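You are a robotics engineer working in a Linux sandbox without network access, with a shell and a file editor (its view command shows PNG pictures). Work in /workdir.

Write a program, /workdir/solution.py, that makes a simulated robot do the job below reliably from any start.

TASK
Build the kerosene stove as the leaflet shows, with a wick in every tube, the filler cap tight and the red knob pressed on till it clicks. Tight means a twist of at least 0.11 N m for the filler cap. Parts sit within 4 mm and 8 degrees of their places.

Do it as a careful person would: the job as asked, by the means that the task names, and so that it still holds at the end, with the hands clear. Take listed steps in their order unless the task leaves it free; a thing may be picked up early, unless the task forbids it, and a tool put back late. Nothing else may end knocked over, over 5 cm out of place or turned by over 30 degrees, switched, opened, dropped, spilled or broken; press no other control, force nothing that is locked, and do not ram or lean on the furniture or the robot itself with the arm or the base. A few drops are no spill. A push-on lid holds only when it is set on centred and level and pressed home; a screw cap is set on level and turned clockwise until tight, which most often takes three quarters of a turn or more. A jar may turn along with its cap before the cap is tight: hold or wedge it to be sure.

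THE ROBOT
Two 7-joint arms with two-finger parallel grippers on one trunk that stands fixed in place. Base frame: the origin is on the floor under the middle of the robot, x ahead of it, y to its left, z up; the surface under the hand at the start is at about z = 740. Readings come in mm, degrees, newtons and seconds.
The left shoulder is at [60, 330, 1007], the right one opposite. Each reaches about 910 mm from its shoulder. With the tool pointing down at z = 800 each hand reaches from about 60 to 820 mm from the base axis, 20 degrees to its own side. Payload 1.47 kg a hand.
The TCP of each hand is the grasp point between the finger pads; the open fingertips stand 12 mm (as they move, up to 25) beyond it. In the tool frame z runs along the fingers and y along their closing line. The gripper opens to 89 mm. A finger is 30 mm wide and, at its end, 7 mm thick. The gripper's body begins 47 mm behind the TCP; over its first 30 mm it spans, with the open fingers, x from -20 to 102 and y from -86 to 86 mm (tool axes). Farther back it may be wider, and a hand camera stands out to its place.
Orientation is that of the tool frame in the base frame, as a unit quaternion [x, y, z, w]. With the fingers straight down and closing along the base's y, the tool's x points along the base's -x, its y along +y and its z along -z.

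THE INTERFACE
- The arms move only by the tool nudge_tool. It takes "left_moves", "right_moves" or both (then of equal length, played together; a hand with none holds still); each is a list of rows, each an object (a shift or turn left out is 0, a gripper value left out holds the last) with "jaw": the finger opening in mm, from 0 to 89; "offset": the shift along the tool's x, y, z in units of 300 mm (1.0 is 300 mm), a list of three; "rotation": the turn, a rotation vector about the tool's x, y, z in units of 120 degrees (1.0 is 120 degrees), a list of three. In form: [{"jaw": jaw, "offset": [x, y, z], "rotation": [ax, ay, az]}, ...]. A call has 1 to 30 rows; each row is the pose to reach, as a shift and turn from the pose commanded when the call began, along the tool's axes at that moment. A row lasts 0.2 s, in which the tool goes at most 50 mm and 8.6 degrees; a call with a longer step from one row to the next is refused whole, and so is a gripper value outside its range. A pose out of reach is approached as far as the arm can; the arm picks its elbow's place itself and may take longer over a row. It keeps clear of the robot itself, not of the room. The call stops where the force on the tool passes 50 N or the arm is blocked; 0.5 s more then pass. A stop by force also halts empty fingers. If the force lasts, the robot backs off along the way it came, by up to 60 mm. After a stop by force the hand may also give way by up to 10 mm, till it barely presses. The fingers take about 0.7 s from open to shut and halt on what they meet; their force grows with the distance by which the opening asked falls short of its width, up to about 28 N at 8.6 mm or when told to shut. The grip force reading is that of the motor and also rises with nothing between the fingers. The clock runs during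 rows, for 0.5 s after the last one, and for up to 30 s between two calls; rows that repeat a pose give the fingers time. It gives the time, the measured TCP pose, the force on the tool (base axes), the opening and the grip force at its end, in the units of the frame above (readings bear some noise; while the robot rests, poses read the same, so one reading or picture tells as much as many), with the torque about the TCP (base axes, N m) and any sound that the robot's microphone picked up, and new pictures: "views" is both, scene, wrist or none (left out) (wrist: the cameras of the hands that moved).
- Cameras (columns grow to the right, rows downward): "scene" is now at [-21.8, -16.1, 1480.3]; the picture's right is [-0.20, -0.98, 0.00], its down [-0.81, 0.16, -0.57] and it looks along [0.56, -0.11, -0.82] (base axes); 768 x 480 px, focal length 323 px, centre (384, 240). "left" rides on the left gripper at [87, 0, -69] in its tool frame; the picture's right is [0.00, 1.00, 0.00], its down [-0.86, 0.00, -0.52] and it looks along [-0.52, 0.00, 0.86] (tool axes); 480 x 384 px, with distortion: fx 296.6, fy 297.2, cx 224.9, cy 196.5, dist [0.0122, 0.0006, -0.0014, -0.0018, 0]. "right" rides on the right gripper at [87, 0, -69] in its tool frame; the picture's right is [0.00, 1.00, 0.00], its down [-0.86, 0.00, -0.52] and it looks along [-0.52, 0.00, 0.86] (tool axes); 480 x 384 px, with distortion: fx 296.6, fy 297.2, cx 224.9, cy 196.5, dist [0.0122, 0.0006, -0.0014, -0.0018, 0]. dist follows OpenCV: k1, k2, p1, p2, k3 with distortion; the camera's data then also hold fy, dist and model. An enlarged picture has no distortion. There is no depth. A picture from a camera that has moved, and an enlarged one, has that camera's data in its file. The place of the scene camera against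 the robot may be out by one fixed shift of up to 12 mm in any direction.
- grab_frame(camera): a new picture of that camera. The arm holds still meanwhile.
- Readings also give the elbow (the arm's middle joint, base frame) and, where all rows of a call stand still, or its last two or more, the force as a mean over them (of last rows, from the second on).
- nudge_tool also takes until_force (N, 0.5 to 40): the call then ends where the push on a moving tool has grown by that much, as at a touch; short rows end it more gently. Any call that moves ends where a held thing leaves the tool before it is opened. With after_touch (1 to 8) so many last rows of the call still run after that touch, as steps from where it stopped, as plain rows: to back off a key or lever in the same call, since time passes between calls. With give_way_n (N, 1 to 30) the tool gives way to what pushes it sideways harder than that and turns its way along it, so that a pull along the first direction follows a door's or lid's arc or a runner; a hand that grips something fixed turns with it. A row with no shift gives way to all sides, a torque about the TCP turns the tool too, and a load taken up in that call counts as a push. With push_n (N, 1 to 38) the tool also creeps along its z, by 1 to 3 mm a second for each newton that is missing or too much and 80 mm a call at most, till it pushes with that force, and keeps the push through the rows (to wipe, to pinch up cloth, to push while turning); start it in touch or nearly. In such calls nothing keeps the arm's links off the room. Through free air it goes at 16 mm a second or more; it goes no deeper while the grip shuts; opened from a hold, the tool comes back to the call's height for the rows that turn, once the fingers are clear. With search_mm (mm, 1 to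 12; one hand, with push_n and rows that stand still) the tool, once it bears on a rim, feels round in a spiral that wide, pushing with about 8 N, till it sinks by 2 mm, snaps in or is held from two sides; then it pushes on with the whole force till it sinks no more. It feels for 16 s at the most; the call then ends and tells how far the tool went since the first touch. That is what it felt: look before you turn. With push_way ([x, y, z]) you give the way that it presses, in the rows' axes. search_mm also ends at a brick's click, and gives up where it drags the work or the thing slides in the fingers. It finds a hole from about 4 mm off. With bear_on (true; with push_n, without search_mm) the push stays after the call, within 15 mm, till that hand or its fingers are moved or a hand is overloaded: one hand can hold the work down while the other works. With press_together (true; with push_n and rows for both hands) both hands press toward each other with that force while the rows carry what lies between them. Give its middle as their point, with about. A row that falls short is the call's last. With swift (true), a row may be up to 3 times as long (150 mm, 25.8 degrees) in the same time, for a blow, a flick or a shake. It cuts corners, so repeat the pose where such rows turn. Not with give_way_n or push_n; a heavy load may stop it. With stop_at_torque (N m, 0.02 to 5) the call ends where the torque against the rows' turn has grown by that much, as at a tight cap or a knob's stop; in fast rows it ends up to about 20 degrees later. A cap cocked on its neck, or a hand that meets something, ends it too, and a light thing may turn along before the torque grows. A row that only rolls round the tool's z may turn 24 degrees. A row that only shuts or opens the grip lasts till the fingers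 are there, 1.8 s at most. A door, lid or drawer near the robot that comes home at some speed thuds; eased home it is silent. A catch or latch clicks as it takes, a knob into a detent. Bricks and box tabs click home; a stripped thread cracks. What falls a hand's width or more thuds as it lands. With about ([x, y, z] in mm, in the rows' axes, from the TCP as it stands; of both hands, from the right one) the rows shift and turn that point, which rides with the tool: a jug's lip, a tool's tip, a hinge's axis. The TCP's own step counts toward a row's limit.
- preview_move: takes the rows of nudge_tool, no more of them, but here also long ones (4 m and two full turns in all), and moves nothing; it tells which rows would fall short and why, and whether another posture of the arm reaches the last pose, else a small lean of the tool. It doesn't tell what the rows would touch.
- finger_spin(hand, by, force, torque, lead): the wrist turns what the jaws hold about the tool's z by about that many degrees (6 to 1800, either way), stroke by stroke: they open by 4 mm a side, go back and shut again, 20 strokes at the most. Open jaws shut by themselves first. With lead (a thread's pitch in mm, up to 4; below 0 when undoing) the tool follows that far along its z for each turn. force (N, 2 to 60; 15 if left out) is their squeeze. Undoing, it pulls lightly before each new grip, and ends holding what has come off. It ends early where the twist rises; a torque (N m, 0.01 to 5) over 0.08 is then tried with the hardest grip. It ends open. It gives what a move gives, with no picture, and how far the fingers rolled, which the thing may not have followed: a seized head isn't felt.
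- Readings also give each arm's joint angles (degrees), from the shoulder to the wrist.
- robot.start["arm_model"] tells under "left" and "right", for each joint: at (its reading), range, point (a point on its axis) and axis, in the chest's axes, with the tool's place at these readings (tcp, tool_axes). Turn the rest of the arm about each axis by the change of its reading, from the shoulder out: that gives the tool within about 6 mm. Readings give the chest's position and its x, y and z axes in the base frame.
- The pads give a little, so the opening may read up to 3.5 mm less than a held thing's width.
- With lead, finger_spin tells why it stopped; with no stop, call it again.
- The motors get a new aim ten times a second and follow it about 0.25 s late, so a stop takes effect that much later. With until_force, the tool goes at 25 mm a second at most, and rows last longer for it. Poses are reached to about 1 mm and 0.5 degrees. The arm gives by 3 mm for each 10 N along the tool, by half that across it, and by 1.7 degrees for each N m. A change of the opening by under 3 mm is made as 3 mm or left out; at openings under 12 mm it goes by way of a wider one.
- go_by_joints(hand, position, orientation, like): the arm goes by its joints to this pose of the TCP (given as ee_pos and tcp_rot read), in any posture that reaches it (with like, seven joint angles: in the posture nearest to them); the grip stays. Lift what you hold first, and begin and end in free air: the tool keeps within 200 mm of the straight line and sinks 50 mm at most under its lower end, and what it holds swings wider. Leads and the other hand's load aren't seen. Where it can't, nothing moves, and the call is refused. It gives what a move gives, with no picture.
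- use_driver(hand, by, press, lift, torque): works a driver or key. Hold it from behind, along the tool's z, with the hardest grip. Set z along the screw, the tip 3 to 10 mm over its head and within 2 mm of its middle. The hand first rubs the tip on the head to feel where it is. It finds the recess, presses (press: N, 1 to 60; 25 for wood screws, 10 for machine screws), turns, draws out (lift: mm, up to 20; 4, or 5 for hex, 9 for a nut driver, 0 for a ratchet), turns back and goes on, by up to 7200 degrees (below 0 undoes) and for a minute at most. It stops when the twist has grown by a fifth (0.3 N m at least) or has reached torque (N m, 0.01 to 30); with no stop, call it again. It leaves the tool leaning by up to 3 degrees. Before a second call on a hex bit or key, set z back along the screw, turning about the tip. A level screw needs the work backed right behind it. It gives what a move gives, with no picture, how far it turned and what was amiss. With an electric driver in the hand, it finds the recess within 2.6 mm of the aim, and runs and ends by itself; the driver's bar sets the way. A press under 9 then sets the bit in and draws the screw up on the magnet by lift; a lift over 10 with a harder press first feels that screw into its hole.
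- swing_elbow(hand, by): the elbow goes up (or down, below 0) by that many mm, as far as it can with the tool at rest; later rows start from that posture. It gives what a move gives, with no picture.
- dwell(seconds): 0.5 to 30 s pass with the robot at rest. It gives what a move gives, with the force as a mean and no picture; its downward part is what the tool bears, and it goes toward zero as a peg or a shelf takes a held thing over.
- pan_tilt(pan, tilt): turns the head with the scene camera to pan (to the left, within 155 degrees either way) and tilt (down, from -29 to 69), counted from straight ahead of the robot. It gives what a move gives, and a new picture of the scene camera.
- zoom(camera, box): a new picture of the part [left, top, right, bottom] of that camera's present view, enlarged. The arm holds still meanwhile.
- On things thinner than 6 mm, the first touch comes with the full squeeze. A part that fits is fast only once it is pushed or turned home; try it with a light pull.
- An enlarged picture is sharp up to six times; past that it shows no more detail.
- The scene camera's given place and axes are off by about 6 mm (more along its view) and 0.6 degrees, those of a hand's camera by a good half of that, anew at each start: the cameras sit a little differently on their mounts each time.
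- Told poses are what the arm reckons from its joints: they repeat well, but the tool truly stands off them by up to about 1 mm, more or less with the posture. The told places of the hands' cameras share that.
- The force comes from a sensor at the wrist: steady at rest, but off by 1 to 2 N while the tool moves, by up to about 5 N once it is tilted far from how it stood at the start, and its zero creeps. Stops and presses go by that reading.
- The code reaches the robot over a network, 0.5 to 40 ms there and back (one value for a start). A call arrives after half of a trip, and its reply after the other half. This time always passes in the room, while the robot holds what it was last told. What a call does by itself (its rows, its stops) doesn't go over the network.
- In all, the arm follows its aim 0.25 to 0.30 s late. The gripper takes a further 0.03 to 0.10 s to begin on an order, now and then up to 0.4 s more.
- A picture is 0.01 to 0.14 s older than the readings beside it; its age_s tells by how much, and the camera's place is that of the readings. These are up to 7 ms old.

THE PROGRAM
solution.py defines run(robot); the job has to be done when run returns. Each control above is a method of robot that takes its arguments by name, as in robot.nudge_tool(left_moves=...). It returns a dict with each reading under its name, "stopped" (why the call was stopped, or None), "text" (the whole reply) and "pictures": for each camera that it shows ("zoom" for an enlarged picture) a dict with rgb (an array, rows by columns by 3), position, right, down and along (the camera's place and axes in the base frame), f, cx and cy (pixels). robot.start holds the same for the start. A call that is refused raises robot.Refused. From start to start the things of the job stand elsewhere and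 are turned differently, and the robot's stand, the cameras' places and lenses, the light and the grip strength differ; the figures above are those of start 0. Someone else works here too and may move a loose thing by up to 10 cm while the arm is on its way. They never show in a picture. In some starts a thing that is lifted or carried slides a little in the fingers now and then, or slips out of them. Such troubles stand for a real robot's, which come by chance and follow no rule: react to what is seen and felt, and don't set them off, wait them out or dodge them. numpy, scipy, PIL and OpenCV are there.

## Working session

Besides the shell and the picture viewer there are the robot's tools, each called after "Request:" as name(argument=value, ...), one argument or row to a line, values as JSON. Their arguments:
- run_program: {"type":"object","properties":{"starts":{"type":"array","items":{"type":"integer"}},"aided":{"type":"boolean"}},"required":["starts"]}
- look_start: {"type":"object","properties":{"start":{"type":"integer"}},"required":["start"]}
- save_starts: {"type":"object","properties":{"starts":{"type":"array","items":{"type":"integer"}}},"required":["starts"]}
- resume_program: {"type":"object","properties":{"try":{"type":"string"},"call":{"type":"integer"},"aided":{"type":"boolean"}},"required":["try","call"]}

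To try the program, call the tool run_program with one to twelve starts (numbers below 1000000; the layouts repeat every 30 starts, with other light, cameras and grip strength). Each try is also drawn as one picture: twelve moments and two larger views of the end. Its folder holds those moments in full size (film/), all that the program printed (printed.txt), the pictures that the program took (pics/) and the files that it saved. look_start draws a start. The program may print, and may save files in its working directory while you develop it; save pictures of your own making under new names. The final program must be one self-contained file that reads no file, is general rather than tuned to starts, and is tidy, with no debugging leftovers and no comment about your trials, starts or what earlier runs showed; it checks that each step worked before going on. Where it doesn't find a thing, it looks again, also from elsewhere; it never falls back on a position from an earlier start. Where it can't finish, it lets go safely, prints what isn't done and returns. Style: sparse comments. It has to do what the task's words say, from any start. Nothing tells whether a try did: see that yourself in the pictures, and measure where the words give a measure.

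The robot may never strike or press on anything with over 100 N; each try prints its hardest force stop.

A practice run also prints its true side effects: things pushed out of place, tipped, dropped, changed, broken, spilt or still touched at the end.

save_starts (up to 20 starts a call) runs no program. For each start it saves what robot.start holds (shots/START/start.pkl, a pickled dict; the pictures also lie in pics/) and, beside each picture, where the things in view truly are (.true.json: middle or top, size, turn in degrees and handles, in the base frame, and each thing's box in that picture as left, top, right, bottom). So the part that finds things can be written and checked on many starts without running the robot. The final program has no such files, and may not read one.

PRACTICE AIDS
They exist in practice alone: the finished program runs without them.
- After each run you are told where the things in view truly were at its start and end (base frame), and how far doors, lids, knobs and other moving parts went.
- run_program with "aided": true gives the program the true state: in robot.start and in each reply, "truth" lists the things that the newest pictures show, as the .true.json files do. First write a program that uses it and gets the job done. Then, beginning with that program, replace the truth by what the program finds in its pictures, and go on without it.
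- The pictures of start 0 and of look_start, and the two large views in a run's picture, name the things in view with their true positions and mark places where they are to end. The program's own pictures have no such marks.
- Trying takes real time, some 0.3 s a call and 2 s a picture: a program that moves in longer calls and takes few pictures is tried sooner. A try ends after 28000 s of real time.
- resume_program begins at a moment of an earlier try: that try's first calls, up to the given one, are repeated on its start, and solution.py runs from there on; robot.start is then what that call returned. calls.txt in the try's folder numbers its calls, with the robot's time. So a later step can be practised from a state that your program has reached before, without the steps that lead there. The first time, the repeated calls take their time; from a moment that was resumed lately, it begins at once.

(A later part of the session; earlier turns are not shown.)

View /workdir/view/a.png

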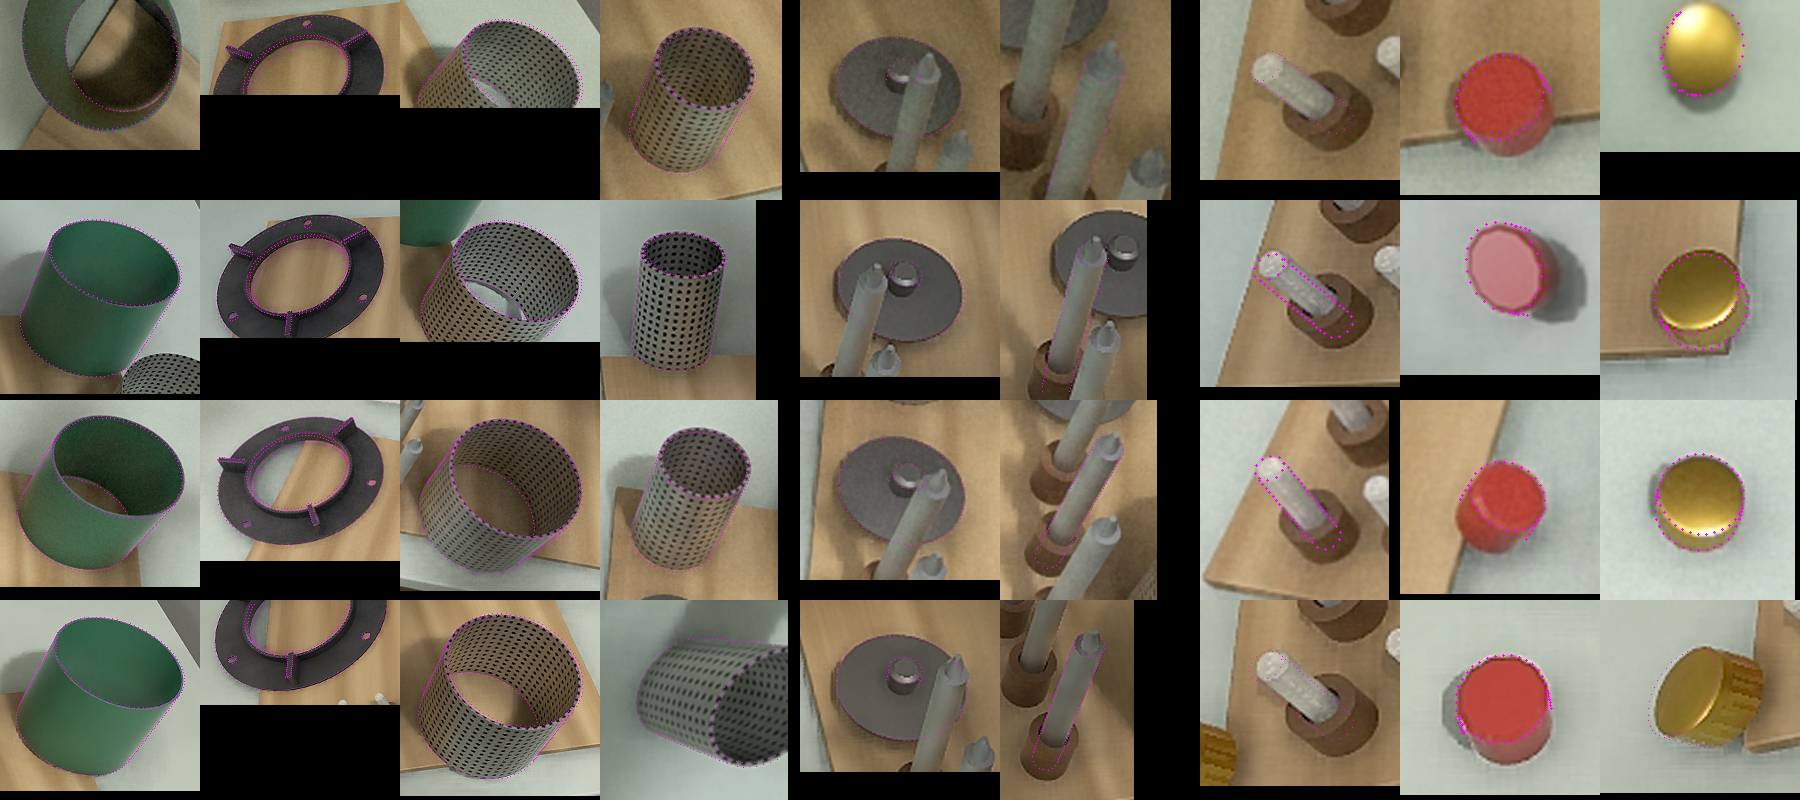

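```bash
cd /workdir; ls; ls src dev; wc -l src/*; cat src/00_head.py src/10_shapes.py
```

```text
dev
pics
runs
shots
solution.py
src
start0
view
dev:
build.py
cal30.pkl
cal31.pkl
cal32.pkl
cal33.pkl
cal34.pkl
cal35.pkl
cal36.pkl
cal37.pkl
cal38.pkl
cal39.pkl
cal40.pkl
cal41.pkl
collect.py
lg.sh
m_f.py
m_parts.py
m_parts2.py
m_tank.py
meas.py
mm.py
mont.py
off.py
sv.py
t1.py
t2.py
t3.py
t4.py
t5.py
t6.py
tank.pkl
xlib.py

src:
00_head.py
10_shapes.py
20_vision.py
30_things.py
40_arm.py
   72 src/00_head.py
  166 src/10_shapes.py
  244 src/20_vision.py
  173 src/30_things.py
  151 src/40_arm.py
  806 total
"""Assembles the kerosene stove in the leaflet's order. Units: mm, degrees, N, N m."""
import functools
import itertools
from dataclasses import dataclass

import cv2
import numpy as np
from scipy.spatial.transform import Rotation
import pickle, time  #DEV
LOG = open('log.txt', 'w') if 'OFFLINE' not in globals() else None  #DEV
np.set_printoptions(precision=2, suppress=True, linewidth=200)  #DEV
def log(*a): print(*a, file=LOG, flush=True)  #DEV

TABLE = 740.0
BOARD = TABLE + 9.0


class Trouble(Exception):
    """A step did not work."""


# ---------------------------------------------------------------- poses (4 x 4)

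def shift(x=0.0, y=0.0, z=0.0):
    pose = np.eye(4)
    pose[:3, 3] = x, y, z
    return pose


def turn(x=0.0, y=0.0, z=0.0):
    pose = np.eye(4)
    pose[:3, :3] = cv2.Rodrigues(np.radians([x, y, z], dtype=float))[0]
    return pose


def turn_of(pose):
    return Rotation.from_matrix(pose[:3, :3]).as_rotvec(degrees=True)


def inverse(pose):
    return np.linalg.inv(pose)


def carry(pose, points):
    return np.asarray(points) @ pose[:3, :3].T + pose[:3, 3]


def norm(vectors):
    return np.linalg.norm(vectors, axis=-1)


def polar(radius, angle):
    return radius * np.cos(np.radians(angle)), radius * np.sin(np.radians(angle))


def wrap(angle):
    return (angle + 180) % 360 - 180


def lean(pose):
    """Angle between the pose's z axis and the vertical."""
    return np.degrees(np.arccos(np.clip(pose[2, 2], -1, 1)))


def heading(pose):
    return np.degrees(np.arctan2(-pose[0, 1], pose[1, 1]))


def tool_down(yaw, tilt=0.0):
    """Tool orientation; a tilt above 0 swings the fingers toward the camera's side."""
    return turn(z=yaw) @ turn(y=180 + tilt)


# ---------------------------------------------------------------- shapes

def circle(x, y, radius, z, count):
    angle = (np.arange(count) + 0.5) * 2 * np.pi / count
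    cos, sin = np.cos(angle), np.sin(angle)
    return np.stack([x + radius * cos, y + radius * sin, z + 0 * cos], 1), np.stack([-sin, cos, 0 * cos], 1)


def segment(start, end, count):
    start, way = np.array(start, float), np.subtract(end, start)
    return start + np.outer((np.arange(count) + 0.5) / count, way), np.tile(way / norm(way), (count, 1))


class Shape:
    """Upright tubes (x, y, radius, bore, bottom, top) and the edges that show in a picture:
    rims (x, y, radius, z), the sides of walls (x, y, radius, bottom, top) and lines (start, end)."""

    def __init__(self, tubes=(), rims=(), walls=(), lines=()):
        self.tubes, self.rims, self.walls, self.lines = list(tubes), list(rims), list(walls), list(lines)

    def __add__(self, other):
        return Shape(self.tubes + other.tubes, self.rims + other.rims, self.walls + other.walls,
                     self.lines + other.lines)

    def around(self, radius, angles):
        """Copies of a round shape on a circle."""
        spots = [polar(radius, angle) for angle in angles]
        return Shape(*([spot + row[2:] for spot in spots for row in rows]
                       for rows in (self.tubes, self.rims, self.walls)))

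    def edges(self, eye, spacing):
        """Points and tangents of the edges that the shape does not hide from the eye."""
        def count(length, least):
            return int(np.clip(length / spacing, least, 90))

        curves = [circle(x, y, r, z, count(2 * np.pi * r, 8)) for x, y, r, z in self.rims]
        curves += [segment(a, b, count(norm(np.subtract(a, b)), 1)) for a, b in self.lines]
        for x, y, r, bottom, top in self.walls:
            toward = np.degrees(np.arctan2(eye[1] - y, eye[0] - x))
            half = np.degrees(np.arccos(min(1, r / np.hypot(eye[0] - x, eye[1] - y))))
            for dx, dy in (polar(r, toward + half), polar(r, toward - half)):
                curves.append(segment((x + dx, y + dy, bottom), (x + dx, y + dy, top), count(top - bottom, 2)))
        points, tangents = (np.vstack(rows) for rows in zip(*curves))
        shown = ~self.hides(points, eye)
        return points[shown], tangents[shown]

    def hides(self, points, eye, grow=-0.2):
        if not self.tubes:
            return np.zeros(len(points), bool)
        x, y, radius, bore, bottom, top = np.array(self.tubes, float).T
        ray = eye - points
        length = norm(ray)[:, None]
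        dx, dy, dz = (ray / length + 1e-9).T[..., None]
        px, py, pz = points[:, :1] - x, points[:, 1:2] - y, points[:, 2:]
        low, high = np.sort([(bottom - grow - pz) / dz, (top + grow - pz) / dz], 0)
        low, high = np.maximum(low, 0), np.minimum(high, length)
        a, b, c = dx * dx + dy * dy, px * dx + py * dy, px * px + py * py

        def inside(r):
            root = np.sqrt(np.maximum(b * b - a * (c - r * r), 0))
            return np.maximum(np.minimum((root - b) / a, high) - np.maximum((-root - b) / a, low), 0)

        return (inside(radius + grow) - inside(np.maximum(bore - grow, 0)) * (bore > 0) > 0.3).any(1)

    def distance(self, points):
        x, y, radius, bore, bottom, top = np.array(self.tubes, float).T
        off = np.hypot(points[:, :1] - x, points[:, 1:2] - y)
        across = np.maximum(off - radius, np.where(bore > 0, bore - off, -np.inf))
        along = np.maximum(bottom - points[:, 2:], points[:, 2:] - top)
        return np.where((across > 0) & (along > 0), np.hypot(across, along), np.maximum(across, along)).min(1)

    def cloud(self):
        """Points on the surface, for keeping clear of it."""
        rings = [segment(a, b, int(norm(np.subtract(a, b)) / 6) + 1)[0] for a, b in self.lines]
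        for x, y, radius, bore, bottom, top in self.tubes:
            profile = [(r, top) for r in np.arange(radius, bore - 0.1, -9)] + [(bore, top)]
            profile += [(radius, z) for z in np.arange(top - 12, bottom, -12)]
            rings += [circle(x, y, r, z, int(np.clip(2.5 * r, 1, 20 + 0.8 * r)))[0] for r, z in profile]
        return np.vstack(rings)


def tube(radius, bottom, top, bore=0.0, rims=(), wall=None):
    return Shape([(0, 0, radius, bore, bottom, top)], [(0, 0) + rim for rim in rims],
                 [(0, 0, radius) + wall] if wall else [])


def sleeve(radius, height, wall):
    bore = radius - wall
    return tube(radius, 0, height, bore, [(radius, height), (bore, height), (radius, 0), (bore, 0)], (0, height))


def fins(angles):
    shape = Shape()
    for angle in angles:
        corners = carry(turn(z=angle), [[67, -3, 26], [104, -3, 26], [104, 3, 26], [67, 3, 26]])
        shape += Shape(lines=zip(corners, np.roll(corners, 1, 0)))
        for radius in range(70, 103, 4):
            shape += tube(2.8, 0, 26).around(radius, [angle])
    return shape


WICK_CIRCLE, RIM_CIRCLE = 44.0, 94.0
TUBE_ANGLES, SOCKET_ANGLES, NECK_ANGLE = range(0, 360, 36), (60, 180, 300), 120

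TANK = (tube(110.5, 0, 52, rims=[(111.2, 52)]) + tube(107, 52, 55) + tube(68.3, 55, 63, rims=[(68.3, 63)])
        + tube(53, 63, 71, rims=[(53.1, 71)]) + tube(26.5, 71, 79, rims=[(26.5, 79)])
        + tube(7.8, 71, 100, 6.0, [(7.7, 100), (5.6, 99)], (74, 98)).around(WICK_CIRCLE, TUBE_ANGLES)
        + tube(11, 55, 84, 8, [(10.9, 84), (7.6, 83.3)], (62, 82)).around(RIM_CIRCLE, SOCKET_ANGLES)
        + (tube(10.8, 61, 71, 7.9, [(10.8, 71), (7.9, 71)]) + tube(14, 55, 61, rims=[(14, 61)])
           ).around(RIM_CIRCLE, [NECK_ANGLE])
        + (tube(8, 55, 65, rims=[(8, 65)], wall=(57, 64)) + tube(3.5, 65, 75, wall=(66, 73))).around(RIM_CIRCLE, [0]))
KNOB = tube(13.7, 0, 21, rims=[(13.7, 21), (13.2, 0)], wall=(2, 20))
CAP = tube(15, 0, 15.5, rims=[(14.8, 15.5), (15, 0)], wall=(1, 14))
WICK = tube(5, 0, 53, rims=[(4.9, 53), (4.9, 1)], wall=(2, 52))
WICK_HOLDER = tube(11.2, 0, 18.4, rims=[(11.2, 18.4), (11.2, 0)], wall=(1, 17))
LEG = tube(7, 0, 125, rims=[(7, 125), (6.9, 1)], wall=(2, 124)) + tube(3, 125, 136)
LEG_HOLDER = tube(13.2, 0, 30, rims=[(13.2, 30), (13.2, 0)], wall=(1, 29))
INNER, OUTER, SHIELD = sleeve(31.5, 85, 2.5), sleeve(58, 100, 2.5), sleeve(73.5, 115, 2.3)
SPREADER = tube(35, 8, 10.4, rims=[(35, 10.4)]) + tube(26, 0, 8) + tube(8.8, 10.4, 25, 0, [(8.6, 25)], (12, 24))
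RING = (tube(108, 0, 2.5, 62, [(108, 2), (62, 0)]) + tube(66, 2.5, 15, 62, [(66, 15), (62, 15)])
        + Shape(rims=[polar(RIM_CIRCLE, a) + (5, 2.5) for a in (0, 120, 240)]) + fins((60, 180, 300)))


def sheet(lines):
    """Lines (across, up, across, up) on the leaflet, which leans back from its foot."""
    return Shape(lines=[carry(turn(y=30), [[0, a, b], [0, c, d]]) for a, b, c, d in lines])


LEAFLET = sheet([(-210, up, 210, up) for up in (1, 95, 183, 270, 300)] + [(y, 0, y, 300) for y in (-210, 210)]
                + [(101, 8, 101, 270), (0, 95, 0, 270), (-101, 95, -101, 270), (-52, 8, -52, 95)])
LEAFLET_BULK = (sheet([(-212, up, 212, up) for up in range(0, 306, 8)])
                + Shape(lines=[([x, y, 0], [x, y, min(x, 300 - x) * 1.73]) for y in (-212, 212)
                               for x in range(10, 300, 10)]))


def fingertip(width):
    """How far the fingertips stand beyond the TCP."""
    return np.sqrt(55 ** 2 - (width / 2 - 10) ** 2) - 30.7


@functools.lru_cache(maxsize=256)
def hand_boxes(width):
    """The hand as boxes in the tool frame: their middles and half sizes."""
    tip, inner = fingertip(width), width / 2
    knuckle = 56 + width / 3
    finger = [(15.7, inner, inner + 6.5, tip - 40, tip), (8, inner, inner + 13, tip - 45, tip - 7),
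              (12, inner, inner + 22, tip - 53, tip - 38), (19, 0, knuckle - 14, tip - 64, tip - 48),
              (19, 0, knuckle, tip - 95, tip - 58)]
    boxes = [(-x, x, side * y0, side * y1, z0, z1) for x, y0, y1, z0, z1 in finger for side in (1, -1)]
    boxes += [(-37, 37, -52, 52, -170, -56), (-57, -30, -25, 25, -125, -78), (72, 111, -15, 15, -104, -61),
              (30, 95, -10, 10, -135, -90), (-52, 52, -52, 52, -300, -150)]
    bounds = np.array(boxes, float).reshape(-1, 3, 2)
    return bounds.mean(2), np.abs(bounds[..., 1] - bounds[..., 0]) / 2


def hand_hides(pose, width, points, eye):
    middle, half = hand_boxes(round(width))
    local, eye = carry(inverse(pose), points), carry(inverse(pose), eye)
    apart = (np.abs(eye - middle) > half + 12).any(1)
    middle, half = middle[apart], half[apart] + 0.5
    ray = (eye - local + 1e-9)[:, None]
    near, far = np.sort([(middle - half - local[:, None]) / ray, (middle + half - local[:, None]) / ray], 0)
    return (np.minimum(far.min(2), 1) - np.maximum(near.max(2), 0) > 0.01).any(1)
```

```bash
cd /workdir; cat src/20_vision.py src/30_things.py
```

```text
# ---------------------------------------------------------------- pictures

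class Camera:
    def __init__(self, name):
        self.name = name
        self.doubt = np.array([9, 9, 14, 0.6, 0.6, 0.6] if name == 'scene' else [2.5, 2.5, 5, 0.3, 0.3, 0.3])
        self.error = np.eye(4)
        self.white = None


class View:
    """An undistorted picture, its camera and where the hands stood."""

    def __init__(self, picture, camera, hands):
        self.camera, self.hands = camera, hands
        self.image = np.sqrt(picture['rgb'].astype(np.float32) / 255)
        self.size = np.array(self.image.shape[1::-1])
        self.f, self.centre = picture['f'], np.array([picture['cx'], picture['cy']]) - 0.5
        self.told = shift(*picture['position'])
        axes = np.column_stack([picture['right'], picture['down'], picture['along']])
        self.told[:3, :3] = Rotation.from_matrix(axes).as_matrix()
        self.maps = {}

    @property
    def pose(self):
        return self.told @ self.camera.error

    @property
    def eye(self):
        return self.pose[:3, 3]

    def project(self, points):
        local = carry(inverse(self.pose), points)
        return local[..., :2] / np.maximum(local[..., 2:], 1) * self.f + self.centre

    def covers(self, pixels, margin=3):
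        return ((pixels > margin) & (pixels < self.size - 1 - margin)).all(-1)

    def scale(self, point):
        """Pixels per mm."""
        return self.f / max(carry(inverse(self.pose), point)[2], 30)

    def hands_hide(self, points):
        return np.any([hand_hides(pose, width, points, self.eye) for pose, width in self.hands], 0)

    def blurred(self, sigma):
        if sigma not in self.maps:
            self.maps[sigma] = cv2.GaussianBlur(self.image, (0, 0), sigma)
        return self.maps[sigma]

    def grain(self, tolerance):
        """Edge direction as a doubled angle, near length 1 within that many pixels of a clear edge."""
        sigma = 2 ** (max(0, round(2 * np.log2(max(tolerance, 0.1) / 1.5))) / 2)
        if ('grain', sigma) not in self.maps:
            smooth = cv2.GaussianBlur(self.image, (0, 0), sigma)
            gx, gy = (cv2.Sobel(smooth, cv2.CV_32F, *way, scale=sigma / 8) for way in ((1, 0), (0, 1)))
            xx, yy, xy = (gx * gx).sum(2), (gy * gy).sum(2), (gx * gy).sum(2)
            floor = 0.012 ** 2 + 2 * np.median((xx + yy)[::4, ::4])
            self.maps['grain', sigma] = np.dstack([xx - yy, 2 * xy]) / (xx + yy + floor)[..., None]
        return self.maps['grain', sigma]

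    def tones(self, sigma=1.5):
        """Redness, yellowness and lightness against the table's top, in logarithms."""
        logs = 2 * np.log(self.blurred(sigma) + 0.03)
        tones = np.dstack([logs[..., 0] - logs[..., 1], logs[..., 1] - logs[..., 2], logs.max(2)])
        return tones if self.camera.white is None else tones - self.camera.white

    def painted(self, paint):
        """How well each pixel matches a paint, and whether the hands leave it free."""
        if 'free' not in self.maps:
            pixels = np.stack(np.meshgrid(*(np.arange(4, n, 8) for n in self.size)), -1)
            rays = np.dstack([(pixels - self.centre) / self.f, np.ones(pixels.shape[:2])])
            free = ~self.hands_hide(carry(self.pose, 900 * rays.reshape(-1, 3))).reshape(pixels.shape[:2])
            self.maps['free'] = cv2.resize(cv2.erode(np.float32(free), None), self.image.shape[1::-1])
            self.maps['tones'] = self.tones(1.0)
        if paint not in self.maps:
            low, high = np.float32(paint).T
            inside = np.minimum(self.maps['tones'] - low, high - self.maps['tones']) / np.float32([0.1, 0.14, 0.3])
            match = np.clip(inside + 0.5, 0, 1).prod(2)
            self.maps[paint] = np.dstack([match * self.maps['free'], self.maps['free']])
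        return self.maps[paint]


def sample(image, pixels):
    """Values of a map at a (rows, columns, 2) array of pixels; 0 outside it."""
    pixels = np.asarray(pixels, np.float32)
    return np.concatenate([cv2.remap(image, pixels[i:i + 30000], None, cv2.INTER_LINEAR)
                           for i in range(0, len(pixels), 30000)])


def agreement(grain, pixels, tangents):
    """From -1 to 1: how well the picture's edges run along the tangents."""
    tx, ty = tangents[..., 0], tangents[..., 1]
    found = sample(grain, pixels)
    return (found[..., 0] * (ty * ty - tx * tx) - found[..., 1] * 2 * tx * ty) / (tx * tx + ty * ty + 1e-12)


def motion(change):
    return shift(*change[:3]) @ turn(*change[3:])


class Outline:
    """A shape's visible edge points in a view and how they follow small motions about given axes."""

    def __init__(self, view, shape, pose, axes, others, spacing, slip):
        self.view, eye = view, view.eye
        self.scale = view.scale(axes[:3, 3])
        points, tangents = shape.edges(carry(inverse(pose), eye), spacing / self.scale)
        points, tangents = carry(pose, points), tangents @ pose[:3, :3].T
        shown = view.covers(view.project(points))
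        shown[shown] = ~view.hands_hide(points[shown])
        for other in others:
            shown[shown] = ~other.hides(points[shown], eye)
        self.points, self.count = points[shown], shown.sum()
        self.pixels = view.project(self.points) + slip * self.scale
        self.tangents = view.project(self.points + 0.1 * tangents[shown]) - view.project(self.points)
        self.normals = self.tangents[:, ::-1] * [1, -1] / (norm(self.tangents)[:, None] + 1e-12)
        self.flow = self.flow_about(axes)

    def flow_about(self, axes):
        ways, arm = axes[:3, :3].T, self.points - axes[:3, 3]
        moves = [way + 0 * arm for way in ways] + [np.cross(np.radians(way), arm) for way in ways]
        pixels = self.view.project(self.points)
        return np.stack([self.view.project(self.points + 0.01 * move) - pixels for move in moves], 2) * 100

    def support(self, changes, tolerance):
        pixels = self.pixels + np.einsum('nij,mj->mni', self.flow, changes, optimize=True)
        return agreement(self.view.grain(tolerance), pixels, self.tangents.astype(np.float32)).sum(1)

    def offsets(self, width):
        """Distance along each normal to the likeliest edge, and a weight for it."""
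        steps = np.arange(-width - 1, width + 1.1, 0.5)
        line = self.pixels[:, None] + steps[:, None] * self.normals[:, None]
        along = 1.3 * self.normals[:, None, ::-1] * [1, -1]
        profile = sum(sample(self.view.blurred(0.8), line + k * along) for k in (-1, 0, 1)) / 3
        slope, steps = norm(profile[:, 2:] - profile[:, :-2]), steps[2:-2]
        before, here, after = slope[:, :-2], slope[:, 1:-1], slope[:, 2:]
        peaks = here * (here >= before) * (here >= after)
        best = (np.sqrt(peaks) * np.exp(-(steps / width) ** 2)).argmax(1)
        a, b, c, peak = (rows[np.arange(self.count), best] for rows in (before, here, after, peaks))
        offset = steps[best] + 0.5 * np.clip(0.5 * (a - c) / (a - 2 * b + c - 1e-9), -1, 1)
        return offset, (peak > 0.01) * peak / (peak + 0.03)


class Fit:
    """Finds a shape's pose in views. Motions count along and about the axes; doubt is their spread."""

    def __init__(self, shape, pose, axes, doubt, views, others=()):
        self.shape, self.start, self.axes, self.views, self.others = shape, pose, axes, views, others
        self.doubt = np.maximum(np.array(doubt, float), 1e-3)
        self.change = np.zeros(6)
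        self.spread = self.doubt
        self.slips = {view: np.zeros(2) for view in views}
        self.seen = 0

    @property
    def pose(self):
        return self.axes @ motion(self.change) @ inverse(self.axes) @ self.start

    def outlines(self, spacing=4.0):
        axes = self.axes @ shift(*self.change[:3])
        outlines = [Outline(view, self.shape, self.pose, axes, self.others, spacing, self.slips[view])
                    for view in self.views]
        return [outline for outline in outlines if outline.count >= 6]

    def search(self, rounds=6, tries=500):
        """Narrows a cloud of guesses down on the best supported pose."""
        dice = np.random.default_rng(0)
        cover = np.diag(self.doubt ** 2)
        for _ in range(rounds):
            outlines = self.outlines(6.0)
            if not outlines:
                break
            changes = dice.multivariate_normal(np.zeros(6), cover, tries, method='eigh') * (np.arange(tries) > 0)[:, None]
            score = 0
            for outline in outlines:
                across = np.einsum('ni,nij->nj', outline.normals, outline.flow)
                stray = np.sqrt(np.mean((across @ cover * across).sum(1)))
                score = score + outline.support(changes, min(0.6 * stray, 12)) / np.sqrt(outline.count)
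            score = score / sum(np.sqrt(outline.count) for outline in outlines)
            score -= 0.004 * (((self.change + changes) / self.doubt) ** 2).sum(1)
            best = changes[np.argsort(-score)[:tries // 25]]
            self.change = self.change + best[:5].mean(0)
            cover = 0.8 * np.cov(best.T) + 0.2 * cover
        return self

    def refine(self, widths=(3, 2, 1.5, 1.5), calibrate=False):
        """Least squares on the nearest edges, with the cameras' mounting errors if asked."""
        cameras = list({view.camera.name: view.camera for view in self.views}.values()) if calibrate else []
        shared = 6 + 6 * len(cameras)
        for width in widths:
            outlines = self.outlines()
            rows, offsets, weights = [], [], []
            for i, outline in enumerate(outlines):
                row = np.zeros((outline.count, shared + 2 * len(outlines)))
                row[:, :6] = np.einsum('ni,nij->nj', outline.normals, outline.flow)
                if calibrate:
                    k = 6 + 6 * cameras.index(outline.view.camera)
                    row[:, k:k + 6] = -np.einsum('ni,nij->nj', outline.normals, outline.flow_about(outline.view.pose))
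                row[:, shared + 2 * i:shared + 2 * i + 2] = outline.normals * outline.scale
                offset, weight = outline.offsets(width)
                rows.append(row), offsets.append(offset), weights.append(weight)
            if not outlines:
                break
            rows, offsets, weights = np.vstack(rows), np.concatenate(offsets), np.concatenate(weights)
            so_far = np.concatenate([self.change] + [np.r_[c.error[:3, 3], turn_of(c.error)] for c in cameras]
                                    + [self.slips[outline.view] for outline in outlines])
            play = [[0.2 + 0.002 * norm(outline.view.eye - self.axes[:3, 3])] * 2 for outline in outlines]
            prior = np.concatenate([self.doubt] + [c.doubt for c in cameras] + play) ** -2
            step = np.zeros(len(prior))
            for _ in range(5):
                robust = weights / (1 + ((offsets - rows @ step) / (width / 3)) ** 2)
                normal = rows.T * robust @ rows + np.diag(prior)
                step = np.linalg.solve(normal, rows.T @ (robust * offsets) - prior * so_far)
            self.change = self.change + step[:6]
            self.spread = np.sqrt(np.diag(np.linalg.inv(normal))[:6])
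            for outline, slip in zip(outlines, step[shared:].reshape(-1, 2)):
                self.slips[outline.view] += slip
            for i, camera in enumerate(cameras):
                camera.error = camera.error @ motion(step[6 + 6 * i:12 + 6 * i])
        return self

    def quality(self):
        """Near 0 for a wrong pose, toward 1 for a right one."""
        outlines = self.outlines()
        self.seen = sum(outline.count for outline in outlines)
        support = sum(outline.support(np.zeros((1, 6)), 1.5)[0] for outline in outlines)
        return float(support / (self.seen + 10))


def balance(camera, views, middle):
    """Takes the colour of the table's top as the camera's white."""
    x, y = np.meshgrid(np.arange(-170, 171, 10.0), np.arange(-550, 551, 10.0))
    points = np.stack([x + middle[0], y + middle[1], 0 * x + TABLE], -1)
    camera.white, tones = None, []
    for view in views:
        if view.camera is camera:
            pixels = view.project(points)
            tones.append(sample(view.tones(), pixels)[view.covers(pixels)])
    tones = np.vstack(tones)
    tones = tones[(np.abs(tones[:, 0] + 0.1) < 0.3) & (np.abs(tones[:, 1] - 0.1) < 0.4)]
    camera.white = np.median(tones[tones[:, 2] > np.percentile(tones[:, 2], 35)], 0)


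# ---------------------------------------------------------------- finding things

# Paints: ranges of redness, yellowness and lightness.
GREEN = (-3, -0.18), (-1, 1), (-3, 1)
RED = (0.55, 4), (-1, 0.5), (-1.2, 2)
BRASS = (0.02, 0.5), (0.48, 4), (-1.1, 2)
BROWN = (0.34, 0.8), (0.1, 1.2), (-2.2, -0.3)
WOOD = (0.16, 0.42), (0.12, 0.5), (-0.9, 1)
PALE = (0.02, 0.19), (-0.1, 0.15), (-0.7, 1)
GREY = (-0.08, 0.18), (-0.2, 0.17), (-1.4, -0.25)
DARK = (-0.14, 0.4), (-0.5, 0.5), (-4, -0.42)
PRINT = (-3, 3), (-3, 3), (-4, -0.7)


@dataclass(eq=False)
class Kind:
    """A sort of part. Its marks (paint, weight, radius, heights) are rings of colour around its axis."""
    name: str
    shape: Shape
    marks: tuple
    count: int = 1
    holder: Shape = None
    tipping: float = 0.0
    period: float = 0.0

    @property
    def radius(self):
        return max(np.hypot(x, y) + r for x, y, r, *_ in self.shape.tubes)

    @property
    def height(self):
        return max(row[5] for row in self.shape.tubes)


KINDS = {kind.name: kind for kind in (
    Kind('tank', TANK, ((GREEN, 1, 88, (50,)), (GREEN, -1, 45, (66,)), (GREEN, -0.3, 130, (45,))), period=360),
    Kind('heat shield', SHIELD, ((GREEN, 1, 70, (40, 70, 100)), (GREEN, -0.5, 95, (70,))), tipping=4),
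    Kind('pot ring', RING, ((DARK, 1, 85, (7,)), (DARK, -0.6, 42, (7,)), (DARK, -0.4, 122, (7,))),
         tipping=1, period=120),
    Kind('outer sleeve', OUTER, ((DARK, 1, 54, (25, 55, 85)), (DARK, -0.8, 80, (30, 80))), tipping=5),
    Kind('inner sleeve', INNER, ((DARK, 1, 26, (20, 45, 75)), (DARK, -0.8, 50, (20, 70))), tipping=9),
    Kind('flame spreader', SPREADER, ((GREY, 1, 24, (14,)), (GREY, -0.8, 47, (12,))), tipping=5),
    Kind('leg', LEG, ((BROWN, 0.5, 9, (15, 28)), (GREY, 0.5, 0, (65, 90, 115))), 3, LEG_HOLDER),
    Kind('wick', WICK, ((BROWN, 0.6, 9, (10, 18)), (PALE, 0.4, 0, (40, 52))), 10, WICK_HOLDER),
    Kind('red knob', KNOB, ((RED, 1, 6, (12,)), (RED, -0.5, 24, (12,))), tipping=14),
    Kind('filler cap', CAP, ((BRASS, 1, 8, (9,)), (BRASS, -0.8, 26, (9,))), tipping=14))}


@dataclass(eq=False)
class Thing:
    name: str
    shape: Shape
    pose: np.ndarray
    kind: Kind = None
    holder: 'Thing' = None
    seat: np.ndarray = None

    @property
    def middle(self):
        return carry(self.pose, [0, 0, self.kind.height / 2])

    @property
    def cloud(self):
        return carry(self.pose, self.shape.cloud)

    def hides(self, points, eye):
        back = inverse(self.pose)
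        return self.shape.hides(carry(back, points), carry(back, eye))

    def distance(self, points):
        return self.shape.distance(carry(inverse(self.pose), points))


class Area:
    """A rectangle of the table as a grid."""

    def __init__(self, low, high, step=2.0):
        self.step = step
        self.xy = np.stack(np.meshgrid(*(np.arange(a, b, step) for a, b in zip(low, high)), indexing='ij'), -1)

    def paint(self, views, paint, z):
        """The share of the views in which each point at that height shows the paint."""
        total = np.zeros(self.xy.shape, np.float32)
        corner = np.array([[0, self.step, self.xy[0, 0, 0]], [self.step, 0, self.xy[0, 0, 1]], [0, 0, z], [0, 0, 1]])
        for view in views:
            lens = np.array([[view.f, 0, view.centre[0]], [0, view.f, view.centre[1]], [0, 0, 1]])
            total += cv2.warpPerspective(view.painted(paint), lens @ inverse(view.pose)[:3] @ corner,
                                         self.xy.shape[1::-1], flags=cv2.INTER_LINEAR | cv2.WARP_INVERSE_MAP)
        return total[..., 0] / (total[..., 1] + 0.3)

    def likeness(self, views, marks):
        score = 0
        for paint, weight, radius, heights in marks:
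            reach = int(radius / self.step) + 3
            off = norm(np.mgrid[-reach:reach + 1, -reach:reach + 1].T) * self.step
            band = np.float32(np.exp(-((off - radius) / (1.5 + 0.04 * radius)) ** 2))
            found = sum(self.paint(views, paint, TABLE + 5 + z) for z in heights) / len(heights)
            score = score + weight * cv2.filter2D(found, -1, band / band.sum())
        return score

    def peaks(self, score, apart):
        score = score.copy()
        while score.max() > 0.1:
            spot = self.xy.reshape(-1, 2)[score.argmax()]
            yield spot, float(score.max())
            score[norm(self.xy - spot) < apart] = 0


def best_turn(shape, pose, views, others, period):
    """The pose turned about its own axis to where the pictures support it best."""
    fits = [Fit(shape, pose @ turn(z=angle), pose, [0] * 6, views, others) for angle in np.arange(0, period, 4)]
    scores = [sum(outline.support(np.zeros((1, 6)), 3.5 * outline.scale)[0] for outline in fit.outlines())
              for fit in fits]
    return fits[int(np.argmax(scores))].pose


def nearest_views(views, point, count):
    def worth(view):
        return view.scale(point) * view.covers(view.project(point), 15) * (1 - 0.9 * view.hands_hide(point[None])[0])

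    return [view for view in sorted(views, key=worth, reverse=True)[:count] if worth(view) > 0]


def fit_standing(kind, spot, views, others):
    """Fits a part that stands near a spot of the table."""
    shape = kind.shape + kind.holder if kind.holder else kind.shape
    pose = shift(*spot, BOARD if kind.holder else TABLE + 5 * (kind.tipping > 0))
    axes = pose @ shift(z=kind.height / 2)
    views = nearest_views(views, axes[:3, 3], 5)
    stray = 2.5 + 0.05 * kind.radius
    fit = Fit(shape, pose, axes, [stray, stray, 4 if kind.tipping else 1, kind.tipping, kind.tipping, 0],
              views, others).search()
    if kind.period:
        pose = best_turn(shape, fit.pose, views[:3], others, kind.period)
        fit = Fit(shape, pose, axes, [2, 2, 2, kind.tipping, kind.tipping, 2], views, others).search(4)
    return fit.refine()


def detect(kind, count, views, area, others):
    """The best fitting parts of a kind that take up no room of the others."""
    def taken(points, things):
        return sum((norm(points - thing.middle[:2]) < thing.kind.radius + 0.6 * kind.radius
                    for thing in things if thing.kind), np.zeros(points.shape[:-1])) > 0

    score = np.where(taken(area.xy, others), 0, area.likeness(views, kind.marks))
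    tried = []
    for spot, likeness in itertools.islice(area.peaks(score, 8 + kind.radius), count + 4):
        if len(tried) >= count and sorted(row[0] for row in tried)[-count] > likeness + 0.75:
            break
        fit = fit_standing(kind, spot, views, others)
        quality = fit.quality()
        tried.append((quality + likeness, quality, Thing(kind.name, kind.shape, fit.pose, kind)))
    found = []
    log(kind.name, [(round(w - q, 2), round(q, 2)) for w, q, _ in tried])  #DEV
    for worth, quality, thing in sorted(tried, key=lambda row: -row[0]):
        if len(found) < count and quality > 0.3 and worth > 0.8 and not taken(thing.middle[:2], others + found):
            found.append(thing)
    return found


def find_leaflet(views, tank):
    """The leaflet stands behind the work, facing the robot."""
    fits = []
    for x, y in itertools.product(range(140, 400, 80), range(-360, 460, 80)):
        pose = shift(tank[0] + x, tank[1] + y, TABLE)
        fits.append(Fit(LEAFLET, pose, pose, [30, 30, 0, 0, 0, 6], views[:1]).search(7, 300))
    fits = sorted(fits, key=Fit.quality)[-3:]
    fits = [Fit(LEAFLET, fit.pose, fit.pose, [6, 6, 1, 0, 0.5, 1.5], views).search(5) for fit in fits]
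    best = max(fits, key=Fit.quality)
    log('leaflet', [(f.pose[:2, 3], round(heading(f.pose)), round(f.quality(), 2)) for f in fits])  #DEV
    return Thing('leaflet', LEAFLET_BULK, best.pose) if best.quality() > 0.25 else None
```

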